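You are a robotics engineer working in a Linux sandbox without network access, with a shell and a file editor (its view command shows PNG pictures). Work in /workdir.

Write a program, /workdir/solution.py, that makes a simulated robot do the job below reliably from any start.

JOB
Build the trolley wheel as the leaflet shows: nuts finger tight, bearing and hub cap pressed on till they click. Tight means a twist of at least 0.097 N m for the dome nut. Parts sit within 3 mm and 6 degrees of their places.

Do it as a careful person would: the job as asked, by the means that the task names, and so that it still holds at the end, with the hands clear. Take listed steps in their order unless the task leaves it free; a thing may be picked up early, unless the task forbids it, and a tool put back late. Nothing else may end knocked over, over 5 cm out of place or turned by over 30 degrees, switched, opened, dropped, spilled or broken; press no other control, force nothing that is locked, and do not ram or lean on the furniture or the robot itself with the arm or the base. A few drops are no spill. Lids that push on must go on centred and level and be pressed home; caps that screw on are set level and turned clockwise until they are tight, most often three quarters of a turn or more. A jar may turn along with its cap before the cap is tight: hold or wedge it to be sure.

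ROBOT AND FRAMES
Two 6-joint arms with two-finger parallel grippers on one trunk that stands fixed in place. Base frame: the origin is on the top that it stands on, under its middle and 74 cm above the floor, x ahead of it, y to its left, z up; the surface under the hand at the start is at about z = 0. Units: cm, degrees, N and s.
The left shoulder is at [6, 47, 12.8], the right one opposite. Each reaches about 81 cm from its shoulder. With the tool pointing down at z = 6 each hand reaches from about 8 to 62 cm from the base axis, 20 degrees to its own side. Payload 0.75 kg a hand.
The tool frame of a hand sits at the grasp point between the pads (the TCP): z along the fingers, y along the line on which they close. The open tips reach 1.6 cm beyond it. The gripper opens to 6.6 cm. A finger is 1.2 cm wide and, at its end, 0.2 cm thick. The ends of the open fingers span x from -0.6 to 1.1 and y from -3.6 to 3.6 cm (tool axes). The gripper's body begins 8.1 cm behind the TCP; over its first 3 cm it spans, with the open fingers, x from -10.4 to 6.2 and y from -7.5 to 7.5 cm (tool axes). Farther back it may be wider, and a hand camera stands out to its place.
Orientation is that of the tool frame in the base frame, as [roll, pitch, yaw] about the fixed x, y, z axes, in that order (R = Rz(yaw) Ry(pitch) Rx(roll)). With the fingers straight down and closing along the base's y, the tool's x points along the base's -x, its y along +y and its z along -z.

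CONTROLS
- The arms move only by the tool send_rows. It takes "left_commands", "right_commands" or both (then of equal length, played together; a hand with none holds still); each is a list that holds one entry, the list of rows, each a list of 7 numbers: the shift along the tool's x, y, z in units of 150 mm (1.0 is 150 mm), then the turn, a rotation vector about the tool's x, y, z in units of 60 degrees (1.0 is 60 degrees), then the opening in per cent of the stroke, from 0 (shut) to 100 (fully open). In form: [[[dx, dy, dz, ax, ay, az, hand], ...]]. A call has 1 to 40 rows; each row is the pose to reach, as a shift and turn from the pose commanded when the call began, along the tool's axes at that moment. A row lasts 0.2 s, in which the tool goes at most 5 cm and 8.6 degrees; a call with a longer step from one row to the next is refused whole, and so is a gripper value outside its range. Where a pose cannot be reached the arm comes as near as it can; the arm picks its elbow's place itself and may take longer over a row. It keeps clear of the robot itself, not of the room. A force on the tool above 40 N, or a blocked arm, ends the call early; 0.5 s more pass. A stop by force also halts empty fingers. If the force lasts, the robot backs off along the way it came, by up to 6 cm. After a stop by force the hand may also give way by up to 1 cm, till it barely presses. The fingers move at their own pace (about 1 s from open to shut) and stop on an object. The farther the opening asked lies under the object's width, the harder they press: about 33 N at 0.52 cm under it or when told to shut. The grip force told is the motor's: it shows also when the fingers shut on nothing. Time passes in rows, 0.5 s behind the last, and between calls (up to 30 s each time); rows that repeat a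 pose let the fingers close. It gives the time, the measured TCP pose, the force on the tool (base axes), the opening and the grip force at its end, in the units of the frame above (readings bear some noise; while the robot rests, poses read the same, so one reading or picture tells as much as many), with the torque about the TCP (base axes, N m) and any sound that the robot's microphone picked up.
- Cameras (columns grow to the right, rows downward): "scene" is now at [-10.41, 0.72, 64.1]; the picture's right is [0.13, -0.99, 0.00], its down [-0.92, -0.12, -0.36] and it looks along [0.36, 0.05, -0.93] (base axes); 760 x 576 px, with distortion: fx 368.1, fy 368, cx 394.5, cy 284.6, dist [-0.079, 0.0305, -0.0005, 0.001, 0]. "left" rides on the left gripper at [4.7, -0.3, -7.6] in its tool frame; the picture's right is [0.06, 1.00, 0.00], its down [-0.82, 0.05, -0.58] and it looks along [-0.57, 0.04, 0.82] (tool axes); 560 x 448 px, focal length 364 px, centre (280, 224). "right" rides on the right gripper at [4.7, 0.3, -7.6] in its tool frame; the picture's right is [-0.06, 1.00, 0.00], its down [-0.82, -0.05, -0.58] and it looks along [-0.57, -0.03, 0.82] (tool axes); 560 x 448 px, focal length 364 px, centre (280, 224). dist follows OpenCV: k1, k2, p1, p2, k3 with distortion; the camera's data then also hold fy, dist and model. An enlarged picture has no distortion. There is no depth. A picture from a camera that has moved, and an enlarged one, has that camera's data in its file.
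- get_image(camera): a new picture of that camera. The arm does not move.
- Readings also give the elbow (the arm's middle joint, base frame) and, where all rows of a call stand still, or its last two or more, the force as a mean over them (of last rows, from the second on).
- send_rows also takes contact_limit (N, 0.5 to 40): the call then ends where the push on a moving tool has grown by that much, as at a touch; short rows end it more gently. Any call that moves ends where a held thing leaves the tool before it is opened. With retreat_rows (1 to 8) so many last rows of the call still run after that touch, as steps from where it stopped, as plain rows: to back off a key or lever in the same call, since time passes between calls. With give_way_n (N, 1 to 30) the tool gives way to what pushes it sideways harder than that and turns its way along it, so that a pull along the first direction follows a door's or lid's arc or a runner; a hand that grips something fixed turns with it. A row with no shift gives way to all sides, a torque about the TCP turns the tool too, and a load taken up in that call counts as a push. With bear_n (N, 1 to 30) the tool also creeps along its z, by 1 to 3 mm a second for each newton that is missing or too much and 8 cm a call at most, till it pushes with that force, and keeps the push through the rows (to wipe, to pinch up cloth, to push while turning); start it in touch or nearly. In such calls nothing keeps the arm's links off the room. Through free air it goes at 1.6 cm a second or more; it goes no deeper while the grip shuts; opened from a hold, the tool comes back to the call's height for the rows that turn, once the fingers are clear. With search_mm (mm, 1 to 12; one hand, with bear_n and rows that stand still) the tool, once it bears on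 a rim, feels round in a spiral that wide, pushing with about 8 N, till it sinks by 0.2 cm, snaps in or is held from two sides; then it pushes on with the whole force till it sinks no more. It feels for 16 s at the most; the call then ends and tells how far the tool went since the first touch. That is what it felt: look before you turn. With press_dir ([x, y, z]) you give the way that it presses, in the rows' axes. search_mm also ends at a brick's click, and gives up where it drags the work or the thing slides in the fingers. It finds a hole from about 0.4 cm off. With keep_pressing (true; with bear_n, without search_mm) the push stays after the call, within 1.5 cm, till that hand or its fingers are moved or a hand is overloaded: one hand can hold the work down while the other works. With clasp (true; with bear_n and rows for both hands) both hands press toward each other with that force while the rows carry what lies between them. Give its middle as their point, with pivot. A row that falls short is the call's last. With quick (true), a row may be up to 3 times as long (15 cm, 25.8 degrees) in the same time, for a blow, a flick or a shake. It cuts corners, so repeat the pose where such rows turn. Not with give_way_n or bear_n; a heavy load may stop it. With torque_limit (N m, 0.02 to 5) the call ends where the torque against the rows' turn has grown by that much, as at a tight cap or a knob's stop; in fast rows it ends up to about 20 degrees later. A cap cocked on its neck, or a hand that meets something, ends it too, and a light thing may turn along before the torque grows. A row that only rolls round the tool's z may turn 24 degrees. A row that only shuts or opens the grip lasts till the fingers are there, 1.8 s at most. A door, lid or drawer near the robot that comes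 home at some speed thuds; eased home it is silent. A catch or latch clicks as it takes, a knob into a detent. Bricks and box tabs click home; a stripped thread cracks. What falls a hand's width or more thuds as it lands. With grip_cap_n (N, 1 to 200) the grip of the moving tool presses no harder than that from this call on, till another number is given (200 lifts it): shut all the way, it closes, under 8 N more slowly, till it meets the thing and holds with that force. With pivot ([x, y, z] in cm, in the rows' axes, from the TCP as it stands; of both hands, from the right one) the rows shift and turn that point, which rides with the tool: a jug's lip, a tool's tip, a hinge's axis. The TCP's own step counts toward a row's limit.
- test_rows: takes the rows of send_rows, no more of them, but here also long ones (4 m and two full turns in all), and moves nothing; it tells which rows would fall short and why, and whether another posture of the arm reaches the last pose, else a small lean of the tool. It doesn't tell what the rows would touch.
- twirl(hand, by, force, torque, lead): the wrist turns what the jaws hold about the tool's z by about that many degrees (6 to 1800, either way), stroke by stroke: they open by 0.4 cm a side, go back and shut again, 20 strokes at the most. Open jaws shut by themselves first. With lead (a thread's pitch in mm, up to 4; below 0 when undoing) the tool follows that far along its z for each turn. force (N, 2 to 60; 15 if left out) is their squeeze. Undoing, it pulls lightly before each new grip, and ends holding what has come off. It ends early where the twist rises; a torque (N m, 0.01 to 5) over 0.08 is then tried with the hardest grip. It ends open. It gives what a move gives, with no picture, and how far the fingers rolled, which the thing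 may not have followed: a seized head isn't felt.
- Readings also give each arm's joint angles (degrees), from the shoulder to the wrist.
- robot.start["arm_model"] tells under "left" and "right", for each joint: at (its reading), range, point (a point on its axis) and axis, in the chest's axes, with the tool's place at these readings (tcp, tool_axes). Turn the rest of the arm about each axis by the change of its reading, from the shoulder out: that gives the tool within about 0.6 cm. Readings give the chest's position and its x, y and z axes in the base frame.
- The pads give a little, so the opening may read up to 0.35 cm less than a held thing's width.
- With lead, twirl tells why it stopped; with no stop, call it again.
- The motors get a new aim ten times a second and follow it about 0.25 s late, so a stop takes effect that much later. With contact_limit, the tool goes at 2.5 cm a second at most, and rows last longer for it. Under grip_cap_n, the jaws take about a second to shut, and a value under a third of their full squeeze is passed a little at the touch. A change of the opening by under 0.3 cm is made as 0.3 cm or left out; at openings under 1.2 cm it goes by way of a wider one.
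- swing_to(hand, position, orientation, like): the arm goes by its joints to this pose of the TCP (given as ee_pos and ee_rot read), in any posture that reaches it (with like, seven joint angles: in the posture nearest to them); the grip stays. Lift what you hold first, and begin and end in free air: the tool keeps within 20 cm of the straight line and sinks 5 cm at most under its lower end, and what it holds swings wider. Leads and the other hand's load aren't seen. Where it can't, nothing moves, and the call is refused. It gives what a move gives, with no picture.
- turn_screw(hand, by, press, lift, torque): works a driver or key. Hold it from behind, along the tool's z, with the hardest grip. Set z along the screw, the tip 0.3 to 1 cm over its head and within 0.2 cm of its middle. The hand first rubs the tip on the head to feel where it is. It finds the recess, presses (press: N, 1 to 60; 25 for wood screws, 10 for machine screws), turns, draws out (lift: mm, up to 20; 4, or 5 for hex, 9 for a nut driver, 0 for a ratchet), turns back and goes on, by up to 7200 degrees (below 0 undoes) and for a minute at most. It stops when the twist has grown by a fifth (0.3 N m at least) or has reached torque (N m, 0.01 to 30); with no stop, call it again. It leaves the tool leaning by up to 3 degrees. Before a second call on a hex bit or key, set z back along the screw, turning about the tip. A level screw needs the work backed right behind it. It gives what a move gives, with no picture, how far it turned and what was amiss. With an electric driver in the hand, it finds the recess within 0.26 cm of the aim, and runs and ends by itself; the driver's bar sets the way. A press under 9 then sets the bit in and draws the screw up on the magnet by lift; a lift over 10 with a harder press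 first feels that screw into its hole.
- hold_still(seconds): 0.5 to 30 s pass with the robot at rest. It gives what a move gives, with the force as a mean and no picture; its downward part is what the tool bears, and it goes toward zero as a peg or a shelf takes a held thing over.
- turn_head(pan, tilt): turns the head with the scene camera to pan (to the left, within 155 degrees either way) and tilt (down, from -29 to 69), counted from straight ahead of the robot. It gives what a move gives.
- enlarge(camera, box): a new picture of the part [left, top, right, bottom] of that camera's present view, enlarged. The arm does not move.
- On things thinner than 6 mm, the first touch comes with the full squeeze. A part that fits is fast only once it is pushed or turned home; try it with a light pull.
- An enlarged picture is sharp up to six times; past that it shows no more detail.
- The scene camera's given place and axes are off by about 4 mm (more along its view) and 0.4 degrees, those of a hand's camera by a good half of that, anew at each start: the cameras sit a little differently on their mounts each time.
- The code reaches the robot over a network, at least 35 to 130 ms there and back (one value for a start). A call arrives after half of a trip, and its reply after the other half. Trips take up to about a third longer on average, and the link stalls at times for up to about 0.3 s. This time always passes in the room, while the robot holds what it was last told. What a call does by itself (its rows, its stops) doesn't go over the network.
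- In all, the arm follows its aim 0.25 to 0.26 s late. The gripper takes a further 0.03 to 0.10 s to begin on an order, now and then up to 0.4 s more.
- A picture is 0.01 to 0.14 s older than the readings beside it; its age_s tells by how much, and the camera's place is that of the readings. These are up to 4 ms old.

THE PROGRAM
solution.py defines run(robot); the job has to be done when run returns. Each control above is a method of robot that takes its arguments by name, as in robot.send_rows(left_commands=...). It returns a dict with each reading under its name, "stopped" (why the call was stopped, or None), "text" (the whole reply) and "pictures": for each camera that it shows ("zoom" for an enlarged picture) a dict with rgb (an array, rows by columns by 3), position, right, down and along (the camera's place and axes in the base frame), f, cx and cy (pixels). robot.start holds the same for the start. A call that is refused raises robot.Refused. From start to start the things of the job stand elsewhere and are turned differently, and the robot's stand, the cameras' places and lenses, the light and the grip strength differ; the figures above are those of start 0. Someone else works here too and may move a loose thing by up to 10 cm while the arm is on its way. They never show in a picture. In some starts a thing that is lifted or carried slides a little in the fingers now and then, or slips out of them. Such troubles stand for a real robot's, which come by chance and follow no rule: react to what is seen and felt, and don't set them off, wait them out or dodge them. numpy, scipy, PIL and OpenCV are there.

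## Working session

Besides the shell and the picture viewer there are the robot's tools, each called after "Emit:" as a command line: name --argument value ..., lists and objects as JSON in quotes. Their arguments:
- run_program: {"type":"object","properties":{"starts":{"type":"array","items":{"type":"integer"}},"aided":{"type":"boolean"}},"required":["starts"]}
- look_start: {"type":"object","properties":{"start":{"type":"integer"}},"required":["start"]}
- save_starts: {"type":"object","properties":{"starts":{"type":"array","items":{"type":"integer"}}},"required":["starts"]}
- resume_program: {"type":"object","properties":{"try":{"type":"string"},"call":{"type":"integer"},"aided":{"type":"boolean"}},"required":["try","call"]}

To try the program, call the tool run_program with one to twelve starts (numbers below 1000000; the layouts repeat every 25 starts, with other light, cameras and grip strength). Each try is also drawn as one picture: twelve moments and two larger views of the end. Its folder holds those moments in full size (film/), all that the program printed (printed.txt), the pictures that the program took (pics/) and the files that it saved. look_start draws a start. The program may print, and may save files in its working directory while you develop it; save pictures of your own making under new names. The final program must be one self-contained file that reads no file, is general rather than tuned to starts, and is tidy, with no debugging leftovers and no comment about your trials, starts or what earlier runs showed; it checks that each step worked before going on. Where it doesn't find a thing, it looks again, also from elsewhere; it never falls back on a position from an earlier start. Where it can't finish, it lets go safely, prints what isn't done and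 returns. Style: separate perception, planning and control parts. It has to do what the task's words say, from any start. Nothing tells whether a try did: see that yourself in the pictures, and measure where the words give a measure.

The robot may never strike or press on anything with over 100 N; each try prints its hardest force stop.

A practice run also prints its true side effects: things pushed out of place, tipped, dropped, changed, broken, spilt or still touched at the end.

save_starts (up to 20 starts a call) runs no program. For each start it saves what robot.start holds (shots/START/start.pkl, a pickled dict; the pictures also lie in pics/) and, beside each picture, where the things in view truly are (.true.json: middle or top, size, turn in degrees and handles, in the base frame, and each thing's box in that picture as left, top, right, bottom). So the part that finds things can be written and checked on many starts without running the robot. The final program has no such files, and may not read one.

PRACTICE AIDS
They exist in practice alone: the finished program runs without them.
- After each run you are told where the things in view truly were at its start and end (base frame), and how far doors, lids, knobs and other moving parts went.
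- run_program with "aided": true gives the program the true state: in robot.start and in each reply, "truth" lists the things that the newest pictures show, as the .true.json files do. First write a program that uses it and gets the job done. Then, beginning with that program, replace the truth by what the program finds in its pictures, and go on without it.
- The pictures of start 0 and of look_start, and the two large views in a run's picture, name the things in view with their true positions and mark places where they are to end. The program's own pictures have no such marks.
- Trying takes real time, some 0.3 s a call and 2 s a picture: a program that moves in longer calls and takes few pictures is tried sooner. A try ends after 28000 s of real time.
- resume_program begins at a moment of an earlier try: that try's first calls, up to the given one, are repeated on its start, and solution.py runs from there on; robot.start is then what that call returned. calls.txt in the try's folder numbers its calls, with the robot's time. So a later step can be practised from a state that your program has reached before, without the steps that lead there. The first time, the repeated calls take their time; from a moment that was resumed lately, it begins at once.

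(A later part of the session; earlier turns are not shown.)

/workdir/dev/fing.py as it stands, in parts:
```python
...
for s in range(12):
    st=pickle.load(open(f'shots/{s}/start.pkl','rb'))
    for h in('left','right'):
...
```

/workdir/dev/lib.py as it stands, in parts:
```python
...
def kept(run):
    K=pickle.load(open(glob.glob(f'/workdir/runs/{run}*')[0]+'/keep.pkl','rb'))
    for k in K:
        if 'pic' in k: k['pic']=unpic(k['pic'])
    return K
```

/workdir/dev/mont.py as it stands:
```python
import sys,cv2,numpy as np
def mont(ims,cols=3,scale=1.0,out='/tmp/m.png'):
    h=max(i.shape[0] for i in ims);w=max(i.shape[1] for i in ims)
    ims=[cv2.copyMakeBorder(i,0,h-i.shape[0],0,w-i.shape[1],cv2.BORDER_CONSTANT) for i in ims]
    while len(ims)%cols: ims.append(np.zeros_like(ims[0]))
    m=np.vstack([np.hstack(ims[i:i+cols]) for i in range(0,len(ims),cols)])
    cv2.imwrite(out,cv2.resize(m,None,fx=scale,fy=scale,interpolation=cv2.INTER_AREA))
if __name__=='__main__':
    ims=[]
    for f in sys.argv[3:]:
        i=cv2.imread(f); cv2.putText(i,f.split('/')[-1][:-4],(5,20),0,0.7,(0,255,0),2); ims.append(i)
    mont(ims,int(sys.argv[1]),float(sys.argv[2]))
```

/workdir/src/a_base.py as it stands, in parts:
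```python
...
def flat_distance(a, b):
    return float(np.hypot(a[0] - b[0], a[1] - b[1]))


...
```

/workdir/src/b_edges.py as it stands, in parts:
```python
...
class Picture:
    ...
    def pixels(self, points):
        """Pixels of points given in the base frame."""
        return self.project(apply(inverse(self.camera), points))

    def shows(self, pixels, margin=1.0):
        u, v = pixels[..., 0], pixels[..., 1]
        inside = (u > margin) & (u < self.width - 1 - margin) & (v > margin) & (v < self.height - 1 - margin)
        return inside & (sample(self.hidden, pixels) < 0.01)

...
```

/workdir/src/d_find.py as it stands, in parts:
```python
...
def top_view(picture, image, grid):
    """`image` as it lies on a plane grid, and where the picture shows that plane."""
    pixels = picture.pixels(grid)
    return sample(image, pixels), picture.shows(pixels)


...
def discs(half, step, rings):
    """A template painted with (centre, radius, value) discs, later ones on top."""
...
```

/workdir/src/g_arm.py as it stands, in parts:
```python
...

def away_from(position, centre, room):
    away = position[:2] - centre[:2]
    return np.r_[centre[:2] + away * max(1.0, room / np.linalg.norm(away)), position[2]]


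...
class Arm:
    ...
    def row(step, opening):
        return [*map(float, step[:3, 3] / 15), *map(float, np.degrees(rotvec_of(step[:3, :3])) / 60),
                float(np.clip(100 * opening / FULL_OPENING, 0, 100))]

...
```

Emit:
run_program --starts '[25,26,27,28,29,30,31,32,33,34,35,36]' --aided true

```text
start 25: the program ran to its end; ended at 7 s after 22 calls; force stops 0; side effects: none; picture: runs/019_start25/film.png
truly, at the start (base frame, cm): studded rim half middle [14.0, -4.4, 3.0], turned -72.0 degrees; trolley tyre middle [15.8, 26.0, 2.5], turned -75.0 degrees; outer rim half middle [26.3, -23.2, 2.0], turned -21.0 degrees; spacer tube middle [20.7, -36.3, 3.4], turned -108.0 degrees; dome nut middle [5.2, -18.9, 0.9], turned -51.0 degrees; dome nut middle [3.8, -15.4, 0.9], turned -106.0 degrees; dome nut middle [3.8, -25.2, 0.9], turned -83.0 degrees; dome nut middle [12.8, -28.2, 0.9], turned -91.0 degrees; wheel bearing middle [9.8, -22.6, 0.4], turned -104.0 degrees; hub cap middle [9.8, -33.7, 0.7], turned -110.0 degrees; peg block middle [20.7, -36.3, 1.2], turned -108.0 degrees
truly, at the end (base frame, cm): studded rim half middle [14.0, -4.4, 3.0], turned -72.0 degrees; trolley tyre middle [15.8, 26.0, 2.5], turned -75.0 degrees; outer rim half middle [26.3, -23.2, 2.0], turned -21.0 degrees; spacer tube middle [20.7, -36.3, 3.4], turned -108.0 degrees; dome nut middle [5.2, -18.9, 0.9], turned -51.0 degrees; dome nut middle [3.8, -15.4, 0.9], turned -106.0 degrees; dome nut middle [3.8, -25.2, 0.9], turned -83.0 degrees; dome nut middle [12.8, -28.2, 0.9], turned -91.0 degrees; wheel bearing middle [9.8, -22.6, 0.4], turned -104.0 degrees; hub cap middle [9.8, -33.7, 0.7], turned -110.0 degrees; peg block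 middle [20.7, -36.3, 1.2], turned -108.0 degrees

start 26: the program ran to its end; ended at 6 s after 21 calls; force stops 0; side effects: none; picture: runs/019_start26/film.png
truly, at the start (base frame, cm): studded rim half middle [14.8, 3.1, 3.0], turned 141.0 degrees; trolley tyre middle [8.6, -23.6, 2.5], turned 92.0 degrees; outer rim half middle [3.9, 21.3, 2.0], turned 127.0 degrees; spacer tube middle [17.8, 37.0, 3.4], turned 102.0 degrees; dome nut middle [27.5, 14.3, 0.9], turned 126.0 degrees; dome nut middle [24.8, 20.5, 0.9], turned 67.0 degrees; dome nut middle [20.8, 24.5, 0.9], turned 123.0 degrees; dome nut middle [31.7, 24.9, 0.9], turned 113.0 degrees; wheel bearing middle [16.9, 14.7, 0.4], turned 89.0 degrees; hub cap middle [23.9, 29.2, 0.7], turned 86.0 degrees; peg block middle [17.8, 37.0, 1.2], turned 102.0 degrees
truly, at the end (base frame, cm): studded rim half middle [14.8, 3.1, 3.0], turned 141.0 degrees; trolley tyre middle [8.6, -23.6, 2.5], turned 92.0 degrees; outer rim half middle [3.9, 21.3, 2.0], turned 127.0 degrees; spacer tube middle [17.8, 37.0, 3.4], turned 102.0 degrees; dome nut middle [27.5, 14.3, 0.9], turned 126.0 degrees; dome nut middle [24.8, 20.5, 0.9], turned 67.0 degrees; dome nut middle [20.8, 24.5, 0.9], turned 123.0 degrees; dome nut middle [31.7, 24.9, 0.9], turned 113.0 degrees; wheel bearing middle [16.9, 14.7, 0.4], turned 89.0 degrees; hub cap middle [23.9, 29.2, 0.7], turned 86.0 degrees; peg block middle [17.8, 37.0, 1.2], turned 102.0 degrees

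start 27: the program ran to its end; ended at 9 s after 21 calls; force stops 0; side effects: none; picture: runs/019_start27/film.png
truly, at the start (base frame, cm): studded rim half middle [19.0, -0.1, 3.0], turned -24.0 degrees; trolley tyre middle [22.9, 27.3, 2.5], turned -119.0 degrees; outer rim half middle [25.8, -22.7, 2.0], turned -44.0 degrees; spacer tube middle [34.9, -36.5, 3.4], turned -58.0 degrees; dome nut middle [6.6, -20.7, 0.9], turned -61.0 degrees; dome nut middle [0.1, -19.3, 0.9], turned -58.0 degrees; dome nut middle [7.4, -15.0, 0.9], turned -110.0 degrees; dome nut middle [2.5, -32.2, 0.9], turned -90.0 degrees; wheel bearing middle [2.4, -9.7, 0.4], turned -87.0 degrees; hub cap middle [13.1, -28.6, 0.7], turned -87.0 degrees; peg block middle [34.9, -36.5, 1.2], turned -58.0 degrees; leaflet middle [51.9, 7.3, 13.3], turned -87.0 degrees
truly, at the end (base frame, cm): studded rim half middle [19.0, -0.1, 3.0], turned -24.0 degrees; trolley tyre middle [22.9, 27.3, 2.5], turned -119.0 degrees; outer rim half middle [25.8, -22.7, 2.0], turned -44.0 degrees; spacer tube middle [34.9, -36.5, 3.4], turned -58.0 degrees; dome nut middle [6.6, -20.7, 0.9], turned -61.0 degrees; dome nut middle [0.1, -19.3, 0.9], turned -58.0 degrees; dome nut middle [7.4, -15.0, 0.9], turned -110.0 degrees; dome nut middle [2.5, -32.2, 0.9], turned -90.0 degrees; wheel bearing middle [2.4, -9.7, 0.4], turned -87.0 degrees; hub cap middle [13.1, -28.6, 0.7], turned -87.0 degrees; peg block middle [34.9, -36.5, 1.2], turned -58.0 degrees

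start 28: the program ran to its end; ended at 7 s after 21 calls; force stops 0; side effects: none; picture: runs/019_start28/film.png
truly, at the start (base frame, cm): studded rim half middle [22.0, -2.0, 3.0], turned -26.0 degrees; trolley tyre middle [23.3, 24.4, 2.5], turned -89.0 degrees; outer rim half middle [24.9, -20.1, 2.0], turned -52.0 degrees; spacer tube middle [26.5, -37.5, 3.4], turned -84.0 degrees; dome nut middle [4.2, -8.8, 0.9], turned -51.0 degrees; dome nut middle [5.3, -16.0, 0.9], turned -96.0 degrees; dome nut middle [7.1, -25.9, 0.9], turned -90.0 degrees; dome nut middle [11.8, -35.3, 0.9], turned -53.0 degrees; wheel bearing middle [9.4, -8.7, 0.4], turned -58.0 degrees; hub cap middle [12.8, -26.5, 0.7], turned -106.0 degrees; peg block middle [26.5, -37.5, 1.2], turned -84.0 degrees; leaflet middle [49.7, 10.4, 13.3], turned -97.0 degrees
truly, at the end (base frame, cm): studded rim half middle [22.0, -2.0, 3.0], turned -26.0 degrees; trolley tyre middle [23.3, 24.4, 2.5], turned -89.0 degrees; outer rim half middle [24.9, -20.1, 2.0], turned -52.0 degrees; spacer tube middle [26.5, -37.5, 3.4], turned -84.0 degrees; dome nut middle [4.2, -8.8, 0.9], turned -51.0 degrees; dome nut middle [5.3, -16.0, 0.9], turned -96.0 degrees; dome nut middle [7.1, -25.9, 0.9], turned -90.0 degrees; dome nut middle [11.8, -35.3, 0.9], turned -53.0 degrees; wheel bearing middle [9.4, -8.7, 0.4], turned -58.0 degrees; hub cap middle [12.8, -26.5, 0.7], turned -106.0 degrees; peg block middle [26.5, -37.5, 1.2], turned -84.0 degrees; leaflet middle [49.7, 10.4, 13.3], turned -97.0 degrees

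start 29: the program ran to its end; ended at 7 s after 22 calls; force stops 0; side effects: none; picture: runs/019_start29/film.png
truly, at the start (base frame, cm): studded rim half middle [18.1, 5.9, 3.0], turned 162.0 degrees; trolley tyre middle [21.6, -22.6, 2.5], turned 126.0 degrees; outer rim half middle [7.2, 25.2, 2.0], turned 169.0 degrees; spacer tube middle [19.7, 42.3, 3.4], turned 109.0 degrees; dome nut middle [34.2, 18.9, 0.9], turned 113.0 degrees; dome nut middle [28.6, 30.8, 0.9], turned 91.0 degrees; dome nut middle [30.2, 19.1, 0.9], turned 103.0 degrees; dome nut middle [34.7, 25.4, 0.9], turned 109.0 degrees; wheel bearing middle [17.5, 27.1, 0.4], turned 81.0 degrees; hub cap middle [29.3, 36.5, 0.7], turned 95.0 degrees; peg block middle [19.7, 42.3, 1.2], turned 109.0 degrees
truly, at the end (base frame, cm): studded rim half middle [18.1, 5.9, 3.0], turned 162.0 degrees; trolley tyre middle [21.6, -22.6, 2.5], turned 126.0 degrees; outer rim half middle [7.2, 25.2, 2.0], turned 169.0 degrees; spacer tube middle [19.7, 42.3, 3.4], turned 109.0 degrees; dome nut middle [34.2, 18.9, 0.9], turned 113.0 degrees; dome nut middle [28.6, 30.8, 0.9], turned 91.0 degrees; dome nut middle [30.2, 19.1, 0.9], turned 103.0 degrees; dome nut middle [34.7, 25.4, 0.9], turned 109.0 degrees; wheel bearing middle [17.5, 27.1, 0.4], turned 81.0 degrees; hub cap middle [29.3, 36.5, 0.7], turned 95.0 degrees; peg block middle [19.7, 42.3, 1.2], turned 109.0 degrees

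start 30: the program ran to its end; ended at 6 s after 23 calls; force stops 0; side effects: none; picture: runs/019_start30/film.png
truly, at the start (base frame, cm): studded rim half middle [13.8, -10.4, 3.0], turned -37.0 degrees; trolley tyre middle [22.4, 18.7, 2.5], turned -68.0 degrees; outer rim half middle [25.3, -32.3, 2.0], turned -64.0 degrees; spacer tube middle [28.2, -45.2, 3.4], turned -105.0 degrees; dome nut middle [1.8, -14.5, 0.9], turned -84.0 degrees; dome nut middle [12.1, -31.3, 0.9], turned -108.0 degrees; dome nut middle [9.1, -22.7, 0.9], turned -100.0 degrees; dome nut middle [8.2, -28.1, 0.9], turned -74.0 degrees; wheel bearing middle [13.2, -26.5, 0.4], turned -108.0 degrees; hub cap middle [2.3, -25.6, 0.7], turned -96.0 degrees; peg block middle [28.2, -45.2, 1.2], turned -105.0 degrees; leaflet middle [50.5, -12.4, 13.3], turned -86.0 degrees
truly, at the end (base frame, cm): studded rim half middle [13.8, -10.4, 3.0], turned -37.0 degrees; trolley tyre middle [22.4, 18.7, 2.5], turned -68.0 degrees; outer rim half middle [25.3, -32.3, 2.0], turned -64.0 degrees; spacer tube middle [28.2, -45.2, 3.4], turned -105.0 degrees; dome nut middle [1.8, -14.5, 0.9], turned -84.0 degrees; dome nut middle [12.1, -31.3, 0.9], turned -108.0 degrees; dome nut middle [9.1, -22.7, 0.9], turned -100.0 degrees; dome nut middle [8.2, -28.1, 0.9], turned -74.0 degrees; wheel bearing middle [13.2, -26.5, 0.4], turned -108.0 degrees; hub cap middle [2.3, -25.6, 0.7], turned -96.0 degrees; peg block middle [28.2, -45.2, 1.2], turned -105.0 degrees; leaflet middle [50.5, -12.4, 13.3], turned -86.0 degrees

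start 31: the program ran to its end; ended at 7 s after 21 calls; force stops 0; side effects: none; picture: runs/019_start31/film.png
truly, at the start (base frame, cm): studded rim half middle [14.9, 1.1, 3.0], turned -30.0 degrees; trolley tyre middle [12.1, 26.6, 2.5], turned -112.0 degrees; outer rim half middle [22.8, -22.8, 2.0], turned -70.0 degrees; spacer tube middle [29.7, -35.7, 3.4], turned -68.0 degrees; dome nut middle [2.2, -11.9, 0.9], turned -110.0 degrees; dome nut middle [-0.2, -8.6, 0.9], turned -106.0 degrees; dome nut middle [1.8, -20.5, 0.9], turned -69.0 degrees; dome nut middle [11.3, -22.1, 0.9], turned -105.0 degrees; wheel bearing middle [10.8, -13.2, 0.4], turned -60.0 degrees; hub cap middle [2.9, -26.1, 0.7], turned -85.0 degrees; peg block middle [29.7, -35.7, 1.2], turned -68.0 degrees; leaflet middle [44.9, 10.9, 13.3], turned -84.0 degrees
truly, at the end (base frame, cm): studded rim half middle [14.9, 1.1, 3.0], turned -30.0 degrees; trolley tyre middle [12.1, 26.6, 2.5], turned -112.0 degrees; outer rim half middle [22.8, -22.8, 2.0], turned -70.0 degrees; spacer tube middle [29.7, -35.7, 3.4], turned -68.0 degrees; dome nut middle [2.2, -11.9, 0.9], turned -110.0 degrees; dome nut middle [-0.2, -8.6, 0.9], turned -106.0 degrees; dome nut middle [1.8, -20.5, 0.9], turned -69.0 degrees; dome nut middle [11.3, -22.1, 0.9], turned -105.0 degrees; wheel bearing middle [10.8, -13.2, 0.4], turned -60.0 degrees; hub cap middle [2.9, -26.1, 0.7], turned -85.0 degrees; peg block middle [29.7, -35.7, 1.2], turned -68.0 degrees; leaflet middle [44.9, 10.9, 13.3], turned -84.0 degrees

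start 32: the program ran to its end; ended at 11 s after 24 calls; force stops 0; side effects: none; picture: runs/019_start32/film.png
truly, at the start (base frame, cm): studded rim half middle [18.9, 0.5, 3.0], turned -46.0 degrees; trolley tyre middle [17.3, 24.8, 2.5], turned -79.0 degrees; outer rim half middle [25.4, -20.1, 2.0], turned -40.0 degrees; spacer tube middle [28.2, -35.0, 3.4], turned -98.0 degrees; dome nut middle [7.5, -22.0, 0.9], turned -66.0 degrees; dome nut middle [10.8, -11.7, 0.9], turned -82.0 degrees; dome nut middle [14.4, -24.3, 0.9], turned -90.0 degrees; dome nut middle [0.0, -23.6, 0.9], turned -66.0 degrees; wheel bearing middle [12.1, -17.1, 0.4], turned -72.0 degrees; hub cap middle [4.6, -28.7, 0.7], turned -104.0 degrees; leaflet middle [43.5, 11.7, 13.3], turned -82.0 degrees; peg block middle [28.2, -35.0, 1.2], turned -98.0 degrees
truly, at the end (base frame, cm): studded rim half middle [18.9, 0.5, 3.0], turned -46.0 degrees; trolley tyre middle [17.3, 24.8, 2.5], turned -79.0 degrees; outer rim half middle [25.4, -20.1, 2.0], turned -40.0 degrees; spacer tube middle [28.2, -35.0, 3.4], turned -98.0 degrees; dome nut middle [7.5, -22.0, 0.9], turned -66.0 degrees; dome nut middle [10.8, -11.7, 0.9], turned -82.0 degrees; dome nut middle [14.4, -24.3, 0.9], turned -90.0 degrees; dome nut middle [0.0, -23.6, 0.9], turned -66.0 degrees; wheel bearing middle [12.1, -17.1, 0.4], turned -72.0 degrees; hub cap middle [4.6, -28.7, 0.7], turned -104.0 degrees; peg block middle [28.2, -35.0, 1.2], turned -98.0 degrees; leaflet middle [43.5, 11.7, 13.3], turned -82.0 degrees

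start 33: the program ran to its end; ended at 6 s after 20 calls; force stops 0; side effects: none; picture: runs/019_start33/film.png
truly, at the start (base frame, cm): studded rim half middle [15.4, -2.2, 3.0], turned -34.0 degrees; trolley tyre middle [19.4, 21.8, 2.5], turned -91.0 degrees; outer rim half middle [23.6, -20.8, 2.0], turned -75.0 degrees; spacer tube middle [20.5, -35.7, 3.4], turned -103.0 degrees; dome nut middle [7.0, -18.8, 0.9], turned -106.0 degrees; dome nut middle [2.1, -13.6, 0.9], turned -115.0 degrees; dome nut middle [11.1, -20.4, 0.9], turned -81.0 degrees; dome nut middle [2.5, -30.6, 0.9], turned -128.0 degrees; wheel bearing middle [0.9, -9.4, 0.4], turned -80.0 degrees; hub cap middle [7.7, -32.4, 0.7], turned -74.0 degrees; peg block middle [20.5, -35.7, 1.2], turned -103.0 degrees; leaflet middle [47.3, -8.1, 13.3], turned -76.0 degrees
truly, at the end (base frame, cm): studded rim half middle [15.4, -2.2, 3.0], turned -34.0 degrees; trolley tyre middle [19.4, 21.8, 2.5], turned -91.0 degrees; outer rim half middle [23.6, -20.8, 2.0], turned -75.0 degrees; spacer tube middle [20.5, -35.7, 3.4], turned -103.0 degrees; dome nut middle [7.0, -18.8, 0.9], turned -106.0 degrees; dome nut middle [2.1, -13.6, 0.9], turned -115.0 degrees; dome nut middle [11.1, -20.4, 0.9], turned -81.0 degrees; dome nut middle [2.5, -30.6, 0.9], turned -128.0 degrees; wheel bearing middle [0.9, -9.4, 0.4], turned -80.0 degrees; hub cap middle [7.7, -32.4, 0.7], turned -74.0 degrees; peg block middle [20.5, -35.7, 1.2], turned -103.0 degrees; leaflet middle [47.3, -8.1, 13.3], turned -76.0 degrees

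start 34: the program ran to its end; ended at 10 s after 22 calls; force stops 0; side effects: none; picture: runs/019_start34/film.png
truly, at the start (base frame, cm): studded rim half middle [18.7, -4.0, 3.0], turned -30.0 degrees; trolley tyre middle [15.0, 26.6, 2.5], turned -64.0 degrees; outer rim half middle [28.3, -22.3, 2.0], turned -32.0 degrees; spacer tube middle [30.5, -34.7, 3.4], turned -90.0 degrees; dome nut middle [9.9, -22.5, 0.9], turned -93.0 degrees; dome nut middle [7.0, -25.7, 0.9], turned -90.0 degrees; dome nut middle [2.2, -26.8, 0.9], turned -70.0 degrees; dome nut middle [3.3, -16.8, 0.9], turned -57.0 degrees; wheel bearing middle [7.9, -15.5, 0.4], turned -75.0 degrees; hub cap middle [12.0, -30.9, 0.7], turned -108.0 degrees; leaflet middle [47.8, 13.9, 13.3], turned -94.0 degrees; peg block middle [30.5, -34.7, 1.2], turned -90.0 degrees
truly, at the end (base frame, cm): studded rim half middle [18.7, -4.0, 3.0], turned -30.0 degrees; trolley tyre middle [15.0, 26.6, 2.5], turned -64.0 degrees; outer rim half middle [28.3, -22.3, 2.0], turned -32.0 degrees; spacer tube middle [30.5, -34.7, 3.4], turned -90.0 degrees; dome nut middle [9.9, -22.5, 0.9], turned -93.0 degrees; dome nut middle [7.0, -25.7, 0.9], turned -90.0 degrees; dome nut middle [2.2, -26.8, 0.9], turned -70.0 degrees; dome nut middle [3.3, -16.8, 0.9], turned -57.0 degrees; wheel bearing middle [7.9, -15.5, 0.4], turned -75.0 degrees; hub cap middle [12.0, -30.9, 0.7], turned -108.0 degrees; peg block middle [30.5, -34.7, 1.2], turned -90.0 degrees; leaflet middle [47.8, 13.9, 13.3], turned -94.0 degrees

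start 35: the program ran to its end; ended at 7 s after 21 calls; force stops 0; side effects: none; picture: runs/019_start35/film.png
truly, at the start (base frame, cm): studded rim half middle [17.5, -3.8, 3.0], turned -35.0 degrees; trolley tyre middle [13.3, 22.3, 2.5], turned -73.0 degrees; outer rim half middle [23.1, -22.6, 2.0], turned -33.0 degrees; spacer tube middle [31.3, -36.8, 3.4], turned -96.0 degrees; dome nut middle [10.8, -18.3, 0.9], turned -106.0 degrees; dome nut middle [0.7, -15.2, 0.9], turned -94.0 degrees; dome nut middle [2.5, -19.2, 0.9], turned -100.0 degrees; dome nut middle [7.4, -25.2, 0.9], turned -106.0 degrees; wheel bearing middle [3.4, -7.3, 0.4], turned -106.0 degrees; hub cap middle [10.8, -32.6, 0.7], turned -84.0 degrees; peg block middle [31.3, -36.8, 1.2], turned -96.0 degrees; leaflet middle [44.6, 10.8, 13.3], turned -72.0 degrees
truly, at the end (base frame, cm): studded rim half middle [17.5, -3.8, 3.0], turned -35.0 degrees; trolley tyre middle [13.3, 22.3, 2.5], turned -73.0 degrees; outer rim half middle [23.1, -22.6, 2.0], turned -33.0 degrees; spacer tube middle [31.3, -36.8, 3.4], turned -96.0 degrees; dome nut middle [10.8, -18.3, 0.9], turned -106.0 degrees; dome nut middle [0.7, -15.2, 0.9], turned -94.0 degrees; dome nut middle [2.5, -19.2, 0.9], turned -100.0 degrees; dome nut middle [7.4, -25.2, 0.9], turned -106.0 degrees; wheel bearing middle [3.4, -7.3, 0.4], turned -106.0 degrees; hub cap middle [10.8, -32.6, 0.7], turned -84.0 degrees; peg block middle [31.3, -36.8, 1.2], turned -96.0 degrees; leaflet middle [44.6, 10.8, 13.3], turned -72.0 degrees

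start 36: the program ran to its end; ended at 6 s after 21 calls; force stops 0; side effects: none; picture: runs/019_start36/film.png
truly, at the start (base frame, cm): studded rim half middle [15.5, 1.5, 3.0], turned 117.0 degrees; trolley tyre middle [5.0, -22.8, 2.5], turned 74.0 degrees; outer rim half middle [5.4, 21.5, 2.0], turned 130.0 degrees; spacer tube middle [-5.0, 34.6, 3.4], turned 89.0 degrees; dome nut middle [23.9, 16.3, 0.9], turned 96.0 degrees; dome nut middle [27.1, 21.1, 0.9], turned 86.0 degrees; dome nut middle [32.4, 26.2, 0.9], turned 85.0 degrees; dome nut middle [28.4, 30.7, 0.9], turned 92.0 degrees; wheel bearing middle [19.0, 18.4, 0.4], turned 81.0 degrees; hub cap middle [20.2, 30.1, 0.7], turned 73.0 degrees
truly, at the end (base frame, cm): studded rim half middle [15.5, 1.5, 3.0], turned 117.0 degrees; trolley tyre middle [5.0, -22.8, 2.5], turned 74.0 degrees; outer rim half middle [5.4, 21.5, 2.0], turned 130.0 degrees; spacer tube middle [-5.0, 34.6, 3.4], turned 89.0 degrees; dome nut middle [23.9, 16.3, 0.9], turned 96.0 degrees; dome nut middle [27.1, 21.1, 0.9], turned 86.0 degrees; dome nut middle [32.4, 26.2, 0.9], turned 85.0 degrees; dome nut middle [28.4, 30.7, 0.9], turned 92.0 degrees; wheel bearing middle [19.0, 18.4, 0.4], turned 81.0 degrees; hub cap middle [20.2, 30.1, 0.7], turned 73.0 degrees; peg block middle [-5.0, 34.6, 1.2], turned 89.0 degrees
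```

```bash
cd /workdir
cat > /tmp/v.py <<'E'
import sys; sys.path.insert(0,'/workdir/dev')
from lib import *
rows=[]
for s in range(25,37):
    K=kept(f'019_start{s}'); T=K[0]['truth']; row=[]
    print(s,K[0]['pic'].camera[:3,3],K[0]['pic'].focal[0],len(K)-1,K[0]['sh'][0])
    for t in sorted(T,key=lambda t:t['name']):
        if t['name'] in('dome nut','wheel bearing','hub cap','spacer tube'):
            c=np.array(t['centre']); best=max(K[1:],key=lambda k:min(np.minimum(k['pic'].pixels(c),[760,575]-k['pic'].pixels(c))))['pic']
            u=best.pixels(c); r=best.focal[0]/np.linalg.norm(best.camera[:3,3]-c)*(2.3 if t['name']!='spacer tube' else 4.5)
            im=cv2.getRectSubPix(best.rgb,(int(2*r),int(2*r)),tuple(map(float,u))); row.append(cv2.resize(im,(110,110),interpolation=cv2.INTER_CUBIC))
    rows.append(np.hstack(row))
im=np.hstack([np.vstack(rows[:6]),np.vstack(rows[6:])])
cv2.imwrite('/tmp/m.png',np.clip(im[...,::-1],0,255).astype('u1'))
E
python3 /tmp/v.py
```

```text
25 [-9.8   0.26 64.56] 410.4 16 [ 6.01 46.99 12.8 ]
26 [-10.33  -0.15  64.13] 357.7 15 [ 6.01 47.01 12.78]
27 [-9.9   0.57 64.48] 393.7 15 [ 6.01 47.   12.79]
28 [-10.38   0.46  64.1 ] 392.5 15 [ 6.01 46.99 12.81]
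29 [-10.42   0.78  64.1 ] 381.3 16 [ 6.   46.97 12.78]
30 [-9.65 -1.39 64.82] 384.6 17 [ 5.99 47.   12.79]
31 [-10.35   0.53  64.14] 358.8 15 [ 6.   47.01 12.79]
32 [-10.4    0.65  64.11] 420.0 17 [ 6.01 47.01 12.79]
33 [-10.14  -0.58  64.3 ] 353.3 14 [ 6.01 46.99 12.79]
34 [-10.38   0.48  64.1 ] 360.0 15 [ 6.01 47.   12.8 ]
35 [-9.54  0.26 64.79] 375.1 15 [ 6.02 47.   12.81]
36 [-10.38   0.48  64.1 ] 355.2 15 [ 6.   47.   12.78]
```

View /tmp/m.png

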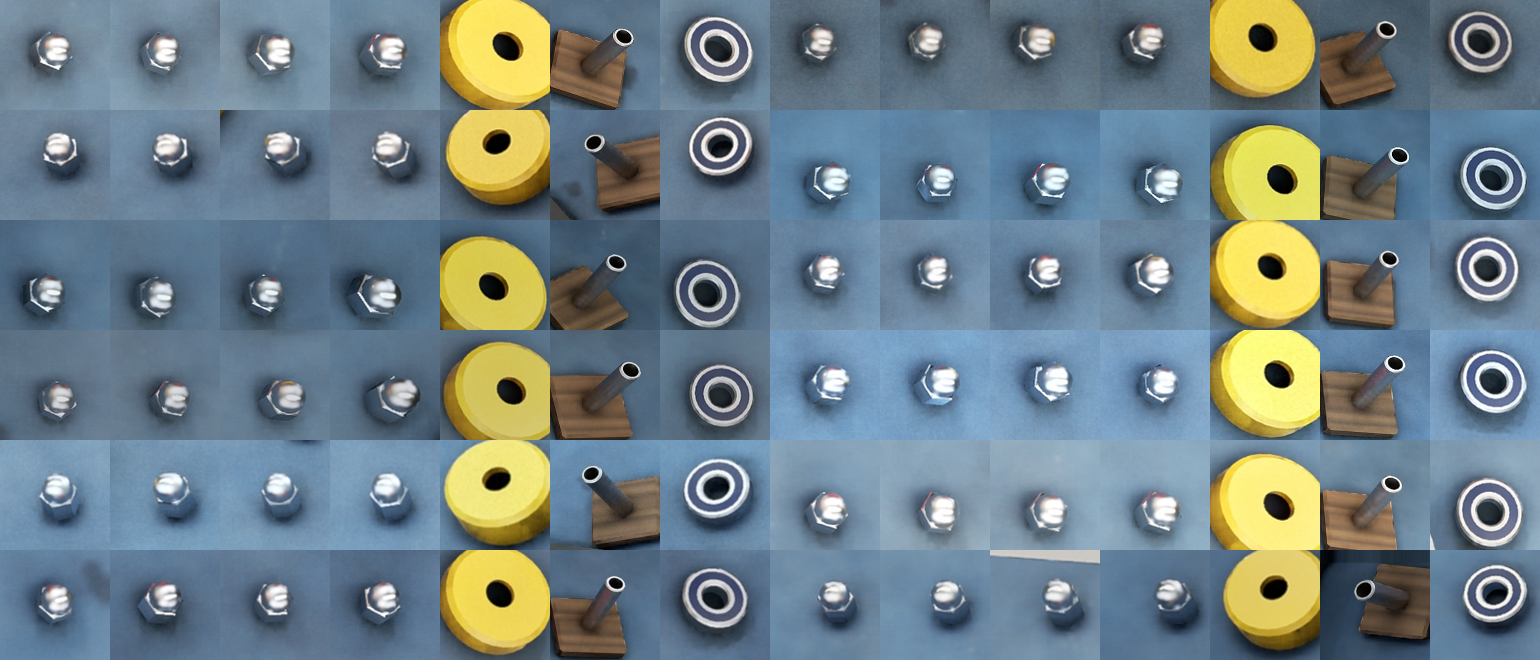

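Emit:
run_program --starts '[2,3,4,9]' --aided true

```text
start 2: the program ran to its end; ended at 7 s after 18 calls; force stops 0; side effects: none; picture: runs/020_start2/film.png
truly, at the start (base frame, cm): studded rim half middle [19.0, -0.1, 3.0], turned -24.0 degrees; trolley tyre middle [22.9, 27.3, 2.5], turned -119.0 degrees; outer rim half middle [25.8, -22.7, 2.0], turned -44.0 degrees; spacer tube middle [34.9, -36.5, 3.4], turned -58.0 degrees; dome nut middle [6.6, -20.7, 0.9], turned -61.0 degrees; dome nut middle [0.1, -19.3, 0.9], turned -58.0 degrees; dome nut middle [7.4, -15.0, 0.9], turned -110.0 degrees; dome nut middle [2.5, -32.2, 0.9], turned -90.0 degrees; wheel bearing middle [2.4, -9.7, 0.4], turned -87.0 degrees; hub cap middle [13.1, -28.6, 0.7], turned -87.0 degrees; peg block middle [34.9, -36.5, 1.2], turned -58.0 degrees
truly, at the end (base frame, cm): studded rim half middle [19.0, -0.1, 3.0], turned -24.0 degrees; trolley tyre middle [22.9, 27.3, 2.5], turned -119.0 degrees; outer rim half middle [25.8, -22.7, 2.0], turned -44.0 degrees; spacer tube middle [34.9, -36.5, 3.4], turned -58.0 degrees; dome nut middle [6.6, -20.7, 0.9], turned -61.0 degrees; dome nut middle [0.1, -19.3, 0.9], turned -58.0 degrees; dome nut middle [7.4, -15.0, 0.9], turned -110.0 degrees; dome nut middle [2.5, -32.2, 0.9], turned -90.0 degrees; wheel bearing middle [2.4, -9.7, 0.4], turned -87.0 degrees; hub cap middle [13.1, -28.6, 0.7], turned -87.0 degrees; peg block middle [34.9, -36.5, 1.2], turned -58.0 degrees

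start 3: the program ran to its end; ended at 7 s after 22 calls; force stops 0; side effects: none; picture: runs/020_start3/film.png
truly, at the start (base frame, cm): studded rim half middle [22.0, -2.0, 3.0], turned -26.0 degrees; trolley tyre middle [23.3, 24.4, 2.5], turned -89.0 degrees; outer rim half middle [24.9, -20.1, 2.0], turned -52.0 degrees; spacer tube middle [26.5, -37.5, 3.4], turned -84.0 degrees; dome nut middle [4.2, -8.8, 0.9], turned -51.0 degrees; dome nut middle [5.3, -16.0, 0.9], turned -96.0 degrees; dome nut middle [7.1, -25.9, 0.9], turned -90.0 degrees; dome nut middle [11.8, -35.3, 0.9], turned -53.0 degrees; wheel bearing middle [9.4, -8.7, 0.4], turned -58.0 degrees; hub cap middle [12.8, -26.5, 0.7], turned -106.0 degrees; peg block middle [26.5, -37.5, 1.2], turned -84.0 degrees; leaflet middle [49.7, 10.4, 13.3], turned -97.0 degrees
truly, at the end (base frame, cm): studded rim half middle [22.0, -2.0, 3.0], turned -26.0 degrees; trolley tyre middle [23.3, 24.4, 2.5], turned -89.0 degrees; outer rim half middle [24.9, -20.1, 2.0], turned -52.0 degrees; spacer tube middle [26.5, -37.5, 3.4], turned -84.0 degrees; dome nut middle [4.2, -8.8, 0.9], turned -51.0 degrees; dome nut middle [5.3, -16.0, 0.9], turned -96.0 degrees; dome nut middle [7.1, -25.9, 0.9], turned -90.0 degrees; dome nut middle [11.8, -35.3, 0.9], turned -53.0 degrees; wheel bearing middle [9.4, -8.7, 0.4], turned -58.0 degrees; hub cap middle [12.8, -26.5, 0.7], turned -106.0 degrees; peg block middle [26.5, -37.5, 1.2], turned -84.0 degrees; leaflet middle [49.7, 10.4, 13.3], turned -97.0 degrees

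start 4: the program ran to its end; ended at 7 s after 23 calls; force stops 0; side effects: none; picture: runs/020_start4/film.png
truly, at the start (base frame, cm): studded rim half middle [18.1, 5.9, 3.0], turned 162.0 degrees; trolley tyre middle [21.6, -22.6, 2.5], turned 126.0 degrees; outer rim half middle [7.2, 25.2, 2.0], turned 169.0 degrees; spacer tube middle [19.7, 42.3, 3.4], turned 109.0 degrees; dome nut middle [34.2, 18.9, 0.9], turned 113.0 degrees; dome nut middle [28.6, 30.8, 0.9], turned 91.0 degrees; dome nut middle [30.2, 19.1, 0.9], turned 103.0 degrees; dome nut middle [34.7, 25.4, 0.9], turned 109.0 degrees; wheel bearing middle [17.5, 27.1, 0.4], turned 81.0 degrees; hub cap middle [29.3, 36.5, 0.7], turned 95.0 degrees; peg block middle [19.7, 42.3, 1.2], turned 109.0 degrees
truly, at the end (base frame, cm): studded rim half middle [18.1, 5.9, 3.0], turned 162.0 degrees; trolley tyre middle [21.6, -22.6, 2.5], turned 126.0 degrees; outer rim half middle [7.2, 25.2, 2.0], turned 169.0 degrees; spacer tube middle [19.7, 42.3, 3.4], turned 109.0 degrees; dome nut middle [34.2, 18.9, 0.9], turned 113.0 degrees; dome nut middle [28.6, 30.8, 0.9], turned 91.0 degrees; dome nut middle [30.2, 19.1, 0.9], turned 103.0 degrees; dome nut middle [34.7, 25.4, 0.9], turned 109.0 degrees; wheel bearing middle [17.5, 27.1, 0.4], turned 81.0 degrees; hub cap middle [29.3, 36.5, 0.7], turned 95.0 degrees; peg block middle [19.7, 42.3, 1.2], turned 109.0 degrees

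start 9: the program ran to its end; ended at 10 s after 23 calls; force stops 0; side effects: none; picture: runs/020_start9/film.png
truly, at the start (base frame, cm): studded rim half middle [18.7, -4.0, 3.0], turned -30.0 degrees; trolley tyre middle [15.0, 26.6, 2.5], turned -64.0 degrees; outer rim half middle [28.3, -22.3, 2.0], turned -32.0 degrees; spacer tube middle [30.5, -34.7, 3.4], turned -90.0 degrees; dome nut middle [9.9, -22.5, 0.9], turned -93.0 degrees; dome nut middle [7.0, -25.7, 0.9], turned -90.0 degrees; dome nut middle [2.2, -26.8, 0.9], turned -70.0 degrees; dome nut middle [3.3, -16.8, 0.9], turned -57.0 degrees; wheel bearing middle [7.9, -15.5, 0.4], turned -75.0 degrees; hub cap middle [12.0, -30.9, 0.7], turned -108.0 degrees; leaflet middle [47.8, 13.9, 13.3], turned -94.0 degrees; peg block middle [30.5, -34.7, 1.2], turned -90.0 degrees
truly, at the end (base frame, cm): studded rim half middle [18.7, -4.0, 3.0], turned -30.0 degrees; trolley tyre middle [15.0, 26.6, 2.5], turned -64.0 degrees; outer rim half middle [28.3, -22.3, 2.0], turned -32.0 degrees; spacer tube middle [30.5, -34.7, 3.4], turned -90.0 degrees; dome nut middle [9.9, -22.5, 0.9], turned -93.0 degrees; dome nut middle [7.0, -25.7, 0.9], turned -90.0 degrees; dome nut middle [2.2, -26.8, 0.9], turned -70.0 degrees; dome nut middle [3.3, -16.8, 0.9], turned -57.0 degrees; wheel bearing middle [7.9, -15.5, 0.4], turned -75.0 degrees; hub cap middle [12.0, -30.9, 0.7], turned -108.0 degrees; peg block middle [30.5, -34.7, 1.2], turned -90.0 degrees; leaflet middle [47.8, 13.9, 13.3], turned -94.0 degrees
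```

Emit:
save_starts --starts '[50,51,52,53,54,55,56,57,58,59,60,61,75,76,77,78,79,80,81,82]'

```text
shots/50: start.pkl, pics/000_scene.true.json, pics/000_right.true.json, pics/000_left.true.json
shots/51: start.pkl, pics/000_scene.true.json, pics/000_right.true.json, pics/000_left.true.json
shots/52: start.pkl, pics/000_scene.true.json, pics/000_right.true.json, pics/000_left.true.json
shots/53: start.pkl, pics/000_scene.true.json, pics/000_right.true.json, pics/000_left.true.json
shots/54: start.pkl, pics/000_scene.true.json, pics/000_right.true.json, pics/000_left.true.json
shots/55: start.pkl, pics/000_scene.true.json, pics/000_right.true.json, pics/000_left.true.json
shots/56: start.pkl, pics/000_scene.true.json, pics/000_right.true.json, pics/000_left.true.json
shots/57: start.pkl, pics/000_scene.true.json, pics/000_right.true.json, pics/000_left.true.json
shots/58: start.pkl, pics/000_scene.true.json, pics/000_right.true.json, pics/000_left.true.json
shots/59: start.pkl, pics/000_scene.true.json, pics/000_right.true.json, pics/000_left.true.json
shots/60: start.pkl, pics/000_scene.true.json, pics/000_right.true.json, pics/000_left.true.json
shots/61: start.pkl, pics/000_scene.true.json, pics/000_right.true.json, pics/000_left.true.json
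shots/75: start.pkl, pics/000_scene.true.json, pics/000_right.true.json, pics/000_left.true.json
shots/76: start.pkl, pics/000_scene.true.json, pics/000_right.true.json, pics/000_left.true.json
shots/77: start.pkl, pics/000_scene.true.json, pics/000_right.true.json, pics/000_left.true.json
shots/78: start.pkl, pics/000_scene.true.json, pics/000_right.true.json, pics/000_left.true.json
shots/79: start.pkl, pics/000_scene.true.json, pics/000_right.true.json, pics/000_left.true.json
shots/80: start.pkl, pics/000_scene.true.json, pics/000_right.true.json, pics/000_left.true.json
shots/81: start.pkl, pics/000_scene.true.json, pics/000_right.true.json, pics/000_left.true.json
shots/82: start.pkl, pics/000_scene.true.json, pics/000_right.true.json, pics/000_left.true.json
```

```bash
cd /workdir && cat > /tmp/v.py <<'E'
import sys; sys.path.insert(0,'/workdir/dev')
from lib import *
ims=[]
for s in list(range(50,62))+list(range(75,83)):
    st=pickle.load(open(f'shots/{s}/start.pkl','rb')); p=st['pictures']['scene']
    if 'head pan, tilt' not in st: print(s,np.array(p['position']),p['f'])
    im=np.ascontiguousarray(np.asarray(p['rgb'])[...,::-1]); cv2.putText(im,str(s),(10,50),0,1.6,(0,255,0),3); ims.append(im)
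mont(ims,5,0.4)
E
python3 /tmp/v.py
```

```text
53 [-47.62 -49.7   83.72] 724.7
56 [ -34.35 -148.95  137.32] 724.7
61 [100.23  28.89 119.51] 724.7
78 [-59.86 -36.48  87.46] 724.7
81 [-42.78 -91.01 138.71] 724.7
```

View /tmp/m.png

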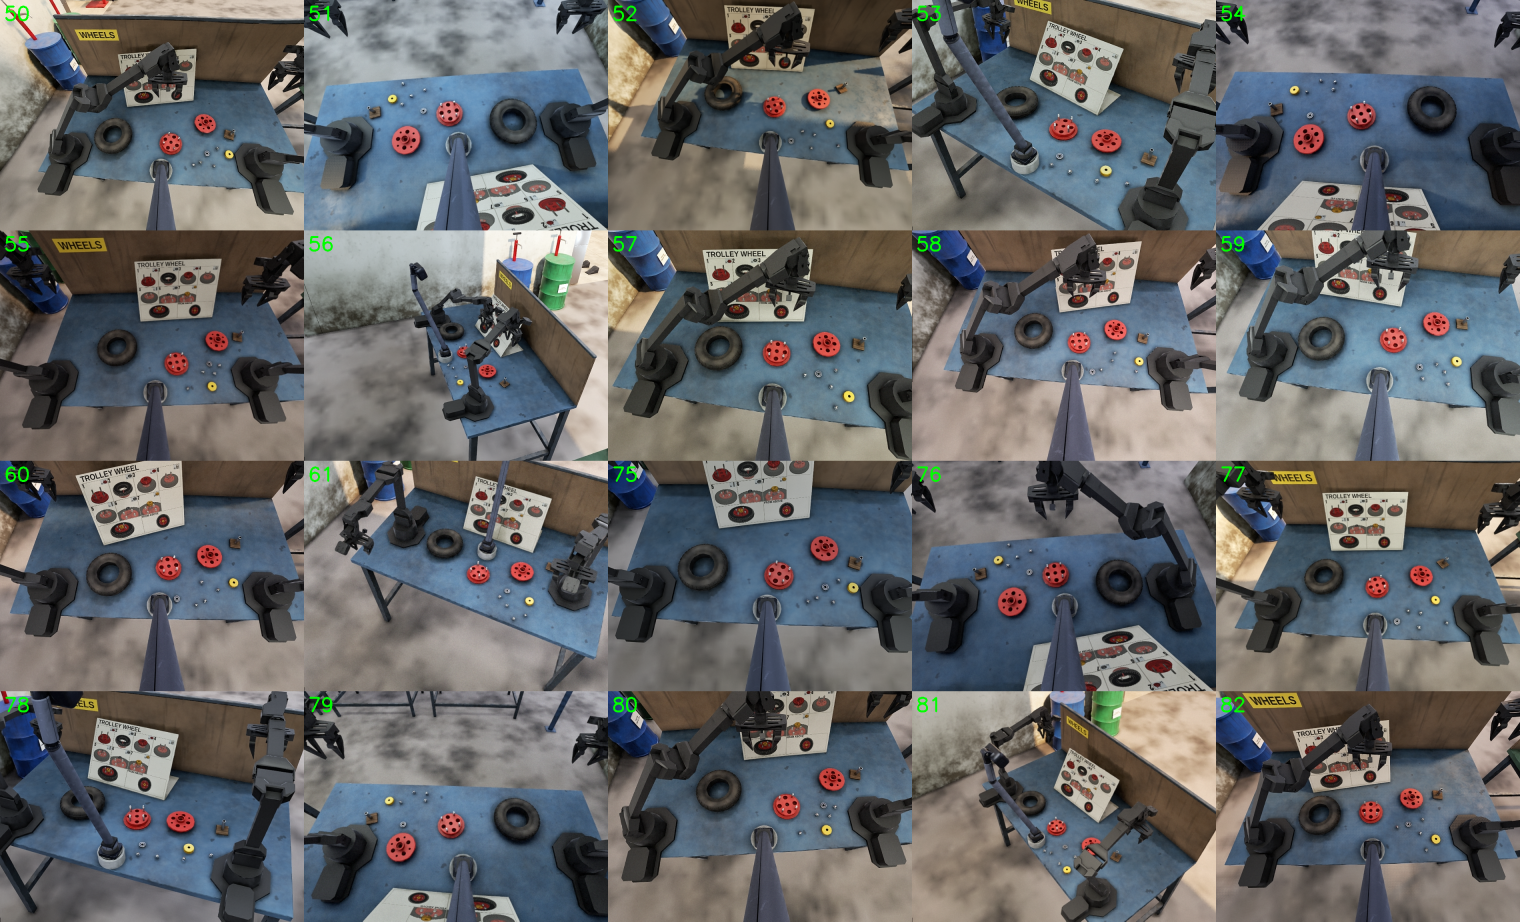

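```bash
cd /workdir
cat > /tmp/d.py <<'E'
import sys; sys.path.insert(0,'/workdir/dev')
from lib import *
MARK={
 'red':("red",2.6,[(7.3,0),(6.3,np.nan),(5.3,1),(4.3,np.nan),(2.3,1),(1.0,np.nan)],0.4),
 'tyre':("log",4.0,[(12.5,1),(10.7,np.nan),(9.3,0),(5.2,np.nan),(2.5,1)],0.5),
 'cap':("yellow",1.4,[(3.2,0),(2.3,np.nan),(1.8,1),(0.7,np.nan),(0.45,0)],0.15),
 'bearing':("R",0.8,[(1.7,0.2),(1.3,1),(1.1,0),(0.75,1),(0.51,0)],0.06),
 'tube':("R",5.8,[(1.0,0.35),(0.7,1),(0.52,0)],0.05),
 'nut':("R",1.35,[(1.6,0),(0.9,np.nan),(0.45,1)],0.1)}
NM={'red':('studded rim half','outer rim half'),'tyre':('trolley tyre',),'cap':('hub cap',),'bearing':('wheel bearing',),'tube':('spacer tube',),'nut':('dome nut',)}
def peaks(picture,mark,floor=10):
    channel,height,rings,step=mark
    area=np.array([(x,y,height) for x in range(-12,46,2) for y in range(-56,57,2)],float)
    area=area[picture.shows(picture.pixels(area))]
    if not len(area): return []
    lo,hi=area.min(0)-3,area.max(0)+3
    x,y=np.meshgrid(np.arange(lo[0],hi[0],step),np.arange(lo[1],hi[1],step)); grid=np.stack([x,y,np.full_like(x,height)],-1)
    view,seen=top_view(picture,picture.channel(channel),grid)
    template=discs(rings[0][0],step,[((0,0),r,v) for r,v in rings])
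    used=np.isfinite(template).astype('f4'); pattern=np.nan_to_num(template).astype('f4'); seen=seen.astype('f4'); view=(view-view.mean()).astype('f4')*seen
    slide=lambda i,k: cv2.filter2D(i,-1,k,borderType=cv2.BORDER_CONSTANT)
    count=np.maximum(slide(seen,used),1); vs,ps=slide(view,used),slide(seen,pattern)
    vsp=np.maximum(slide(view*view,used)-vs**2/count,0)+floor**2*count
    psp=np.maximum(slide(seen,pattern*pattern)-ps**2/count,0)+1e-3*count
    score=(slide(view,pattern)-vs*ps/count)/np.sqrt(vsp*psp)*(count>0.8*used.sum())
    top=(score>0.3)&(score==cv2.dilate(score,np.ones(template.shape,'u1')))
    return [(float(s),p) for s,p in zip(score[top],grid[top])]
import time
for run in [f'019_start{s}' for s in range(25,37)]+[f'020_start{s}' for s in (2,3,4,9)]:
    K=kept(run); T=K[0]['truth']; out=run[4:]; t0=time.time()
    for n,m in MARK.items():
        c=sorted([p for k in (K[:1] if n in('red','tyre') else K[1:]) for p in peaks(k['pic'],m)],key=lambda p:-p[0]); u=[]
        for p in c:
            if all(flat_distance(p[1],q[1])>1.5 for q in u): u.append(p)
        tr=[np.array(t['centre']) for t in T if t['name'] in NM[n]]
        good=[max([s for s,p in u if flat_distance(p,t)<2.5],default=0) for t in tr]
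        bad=[(s,p) for s,p in u if all(flat_distance(p,t)>2.5 for t in tr)]
        near=lambda p:min(T,key=lambda t:flat_distance(t['centre'],p))
        out+=f' |{n} {min(good,default=-1):.2f}/{bad[0][0] if bad else 0:.2f}'+(f"({near(bad[0][1])['name'][:5]} {flat_distance(near(bad[0][1])['centre'],bad[0][1]):.0f})" if bad and good and bad[0][0]>min(good)-.1 else '')
    print(out,f'{time.time()-t0:.1f}s')
E
python3 /tmp/d.py
```

```text
start25 |red 0.97/0.65 |tyre 0.00/0.59(troll 3) |cap 0.95/0.61 |bearing 0.80/0.43 |tube 0.85/0.84(wheel 2) |nut 0.84/0.63 3.0s
start26 |red 0.97/0.62 |tyre 0.00/0.64(troll 3) |cap 0.95/0.65 |bearing 0.78/0.44 |tube 0.82/0.82(wheel 2) |nut 0.81/0.62 3.0s
start27 |red 0.97/0.56 |tyre 0.00/0.61(troll 5) |cap 0.96/0.56 |bearing 0.77/0.47 |tube 0.81/0.84(wheel 2) |nut 0.82/0.72(wheel 15) 3.0s
start28 |red 0.97/0.62 |tyre 0.00/0.63(troll 4) |cap 0.95/0.57 |bearing 0.80/0.43 |tube 0.83/0.84(wheel 2) |nut 0.81/0.72(dome  14) 2.9s
start29 |red 0.98/0.58 |tyre 0.00/0.67(troll 3) |cap 0.92/0.61 |bearing 0.78/0.40 |tube 0.81/0.82(wheel 3) |nut 0.76/0.60 3.1s
start30 |red 0.97/0.59 |tyre 0.00/0.61(troll 4) |cap 0.98/0.57 |bearing 0.77/0.50 |tube 0.81/0.79(wheel 3) |nut 0.87/0.62 3.6s
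start31 |red 0.98/0.58 |tyre 0.00/0.54(troll 4) |cap 0.98/0.67 |bearing 0.78/0.47 |tube 0.82/0.82(wheel 2) |nut 0.85/0.73 3.0s
start32 |red 0.98/0.63 |tyre 0.00/0.59(troll 4) |cap 0.97/0.65 |bearing 0.78/0.46 |tube 0.85/0.81(wheel 3) |nut 0.85/0.71 3.0s
start33 |red 0.98/0.63 |tyre 0.00/0.62(troll 4) |cap 0.96/0.66 |bearing 0.78/0.45 |tube 0.81/0.83(wheel 1) |nut 0.85/0.66 2.9s
start34 |red 0.98/0.64 |tyre 0.00/0.55(troll 4) |cap 0.95/0.54 |bearing 0.77/0.45 |tube 0.82/0.83(wheel 2) |nut 0.82/0.70 2.9s
start35 |red 0.98/0.58 |tyre 0.00/0.58(troll 4) |cap 0.95/0.58 |bearing 0.79/0.46 |tube 0.82/0.85(wheel 2) |nut 0.80/0.71(wheel 13) 2.8s
start36 |red 0.97/0.58 |tyre 0.00/0.69(troll 3) |cap 0.95/0.59 |bearing 0.76/0.44 |tube 0.80/0.81(wheel 3) |nut 0.77/0.66 2.9s
start2 |red 0.96/0.61 |tyre 0.00/0.65(troll 4) |cap 0.78/0.57 |bearing 0.78/0.31 |tube 0.76/0.84(wheel 1) |nut 0.68/0.71(wheel 14) 2.9s
start3 |red 0.97/0.69 |tyre 0.00/0.55(dome  14) |cap 0.95/0.65 |bearing 0.81/0.46 |tube 0.84/0.85(wheel 3) |nut 0.85/0.66 3.7s
start4 |red 0.97/0.56 |tyre 0.00/0.69(troll 5) |cap 0.96/0.61 |bearing 0.80/0.33 |tube 0.71/0.82(wheel 3) |nut 0.89/0.73 3.9s
start9 |red 0.00/0.94(studd 3) |tyre 0.00/0.63(troll 7) |cap 0.90/0.59 |bearing 0.80/0.40 |tube 0.81/0.79(dome  2) |nut 0.85/0.77(studd 7) 3.5s
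```

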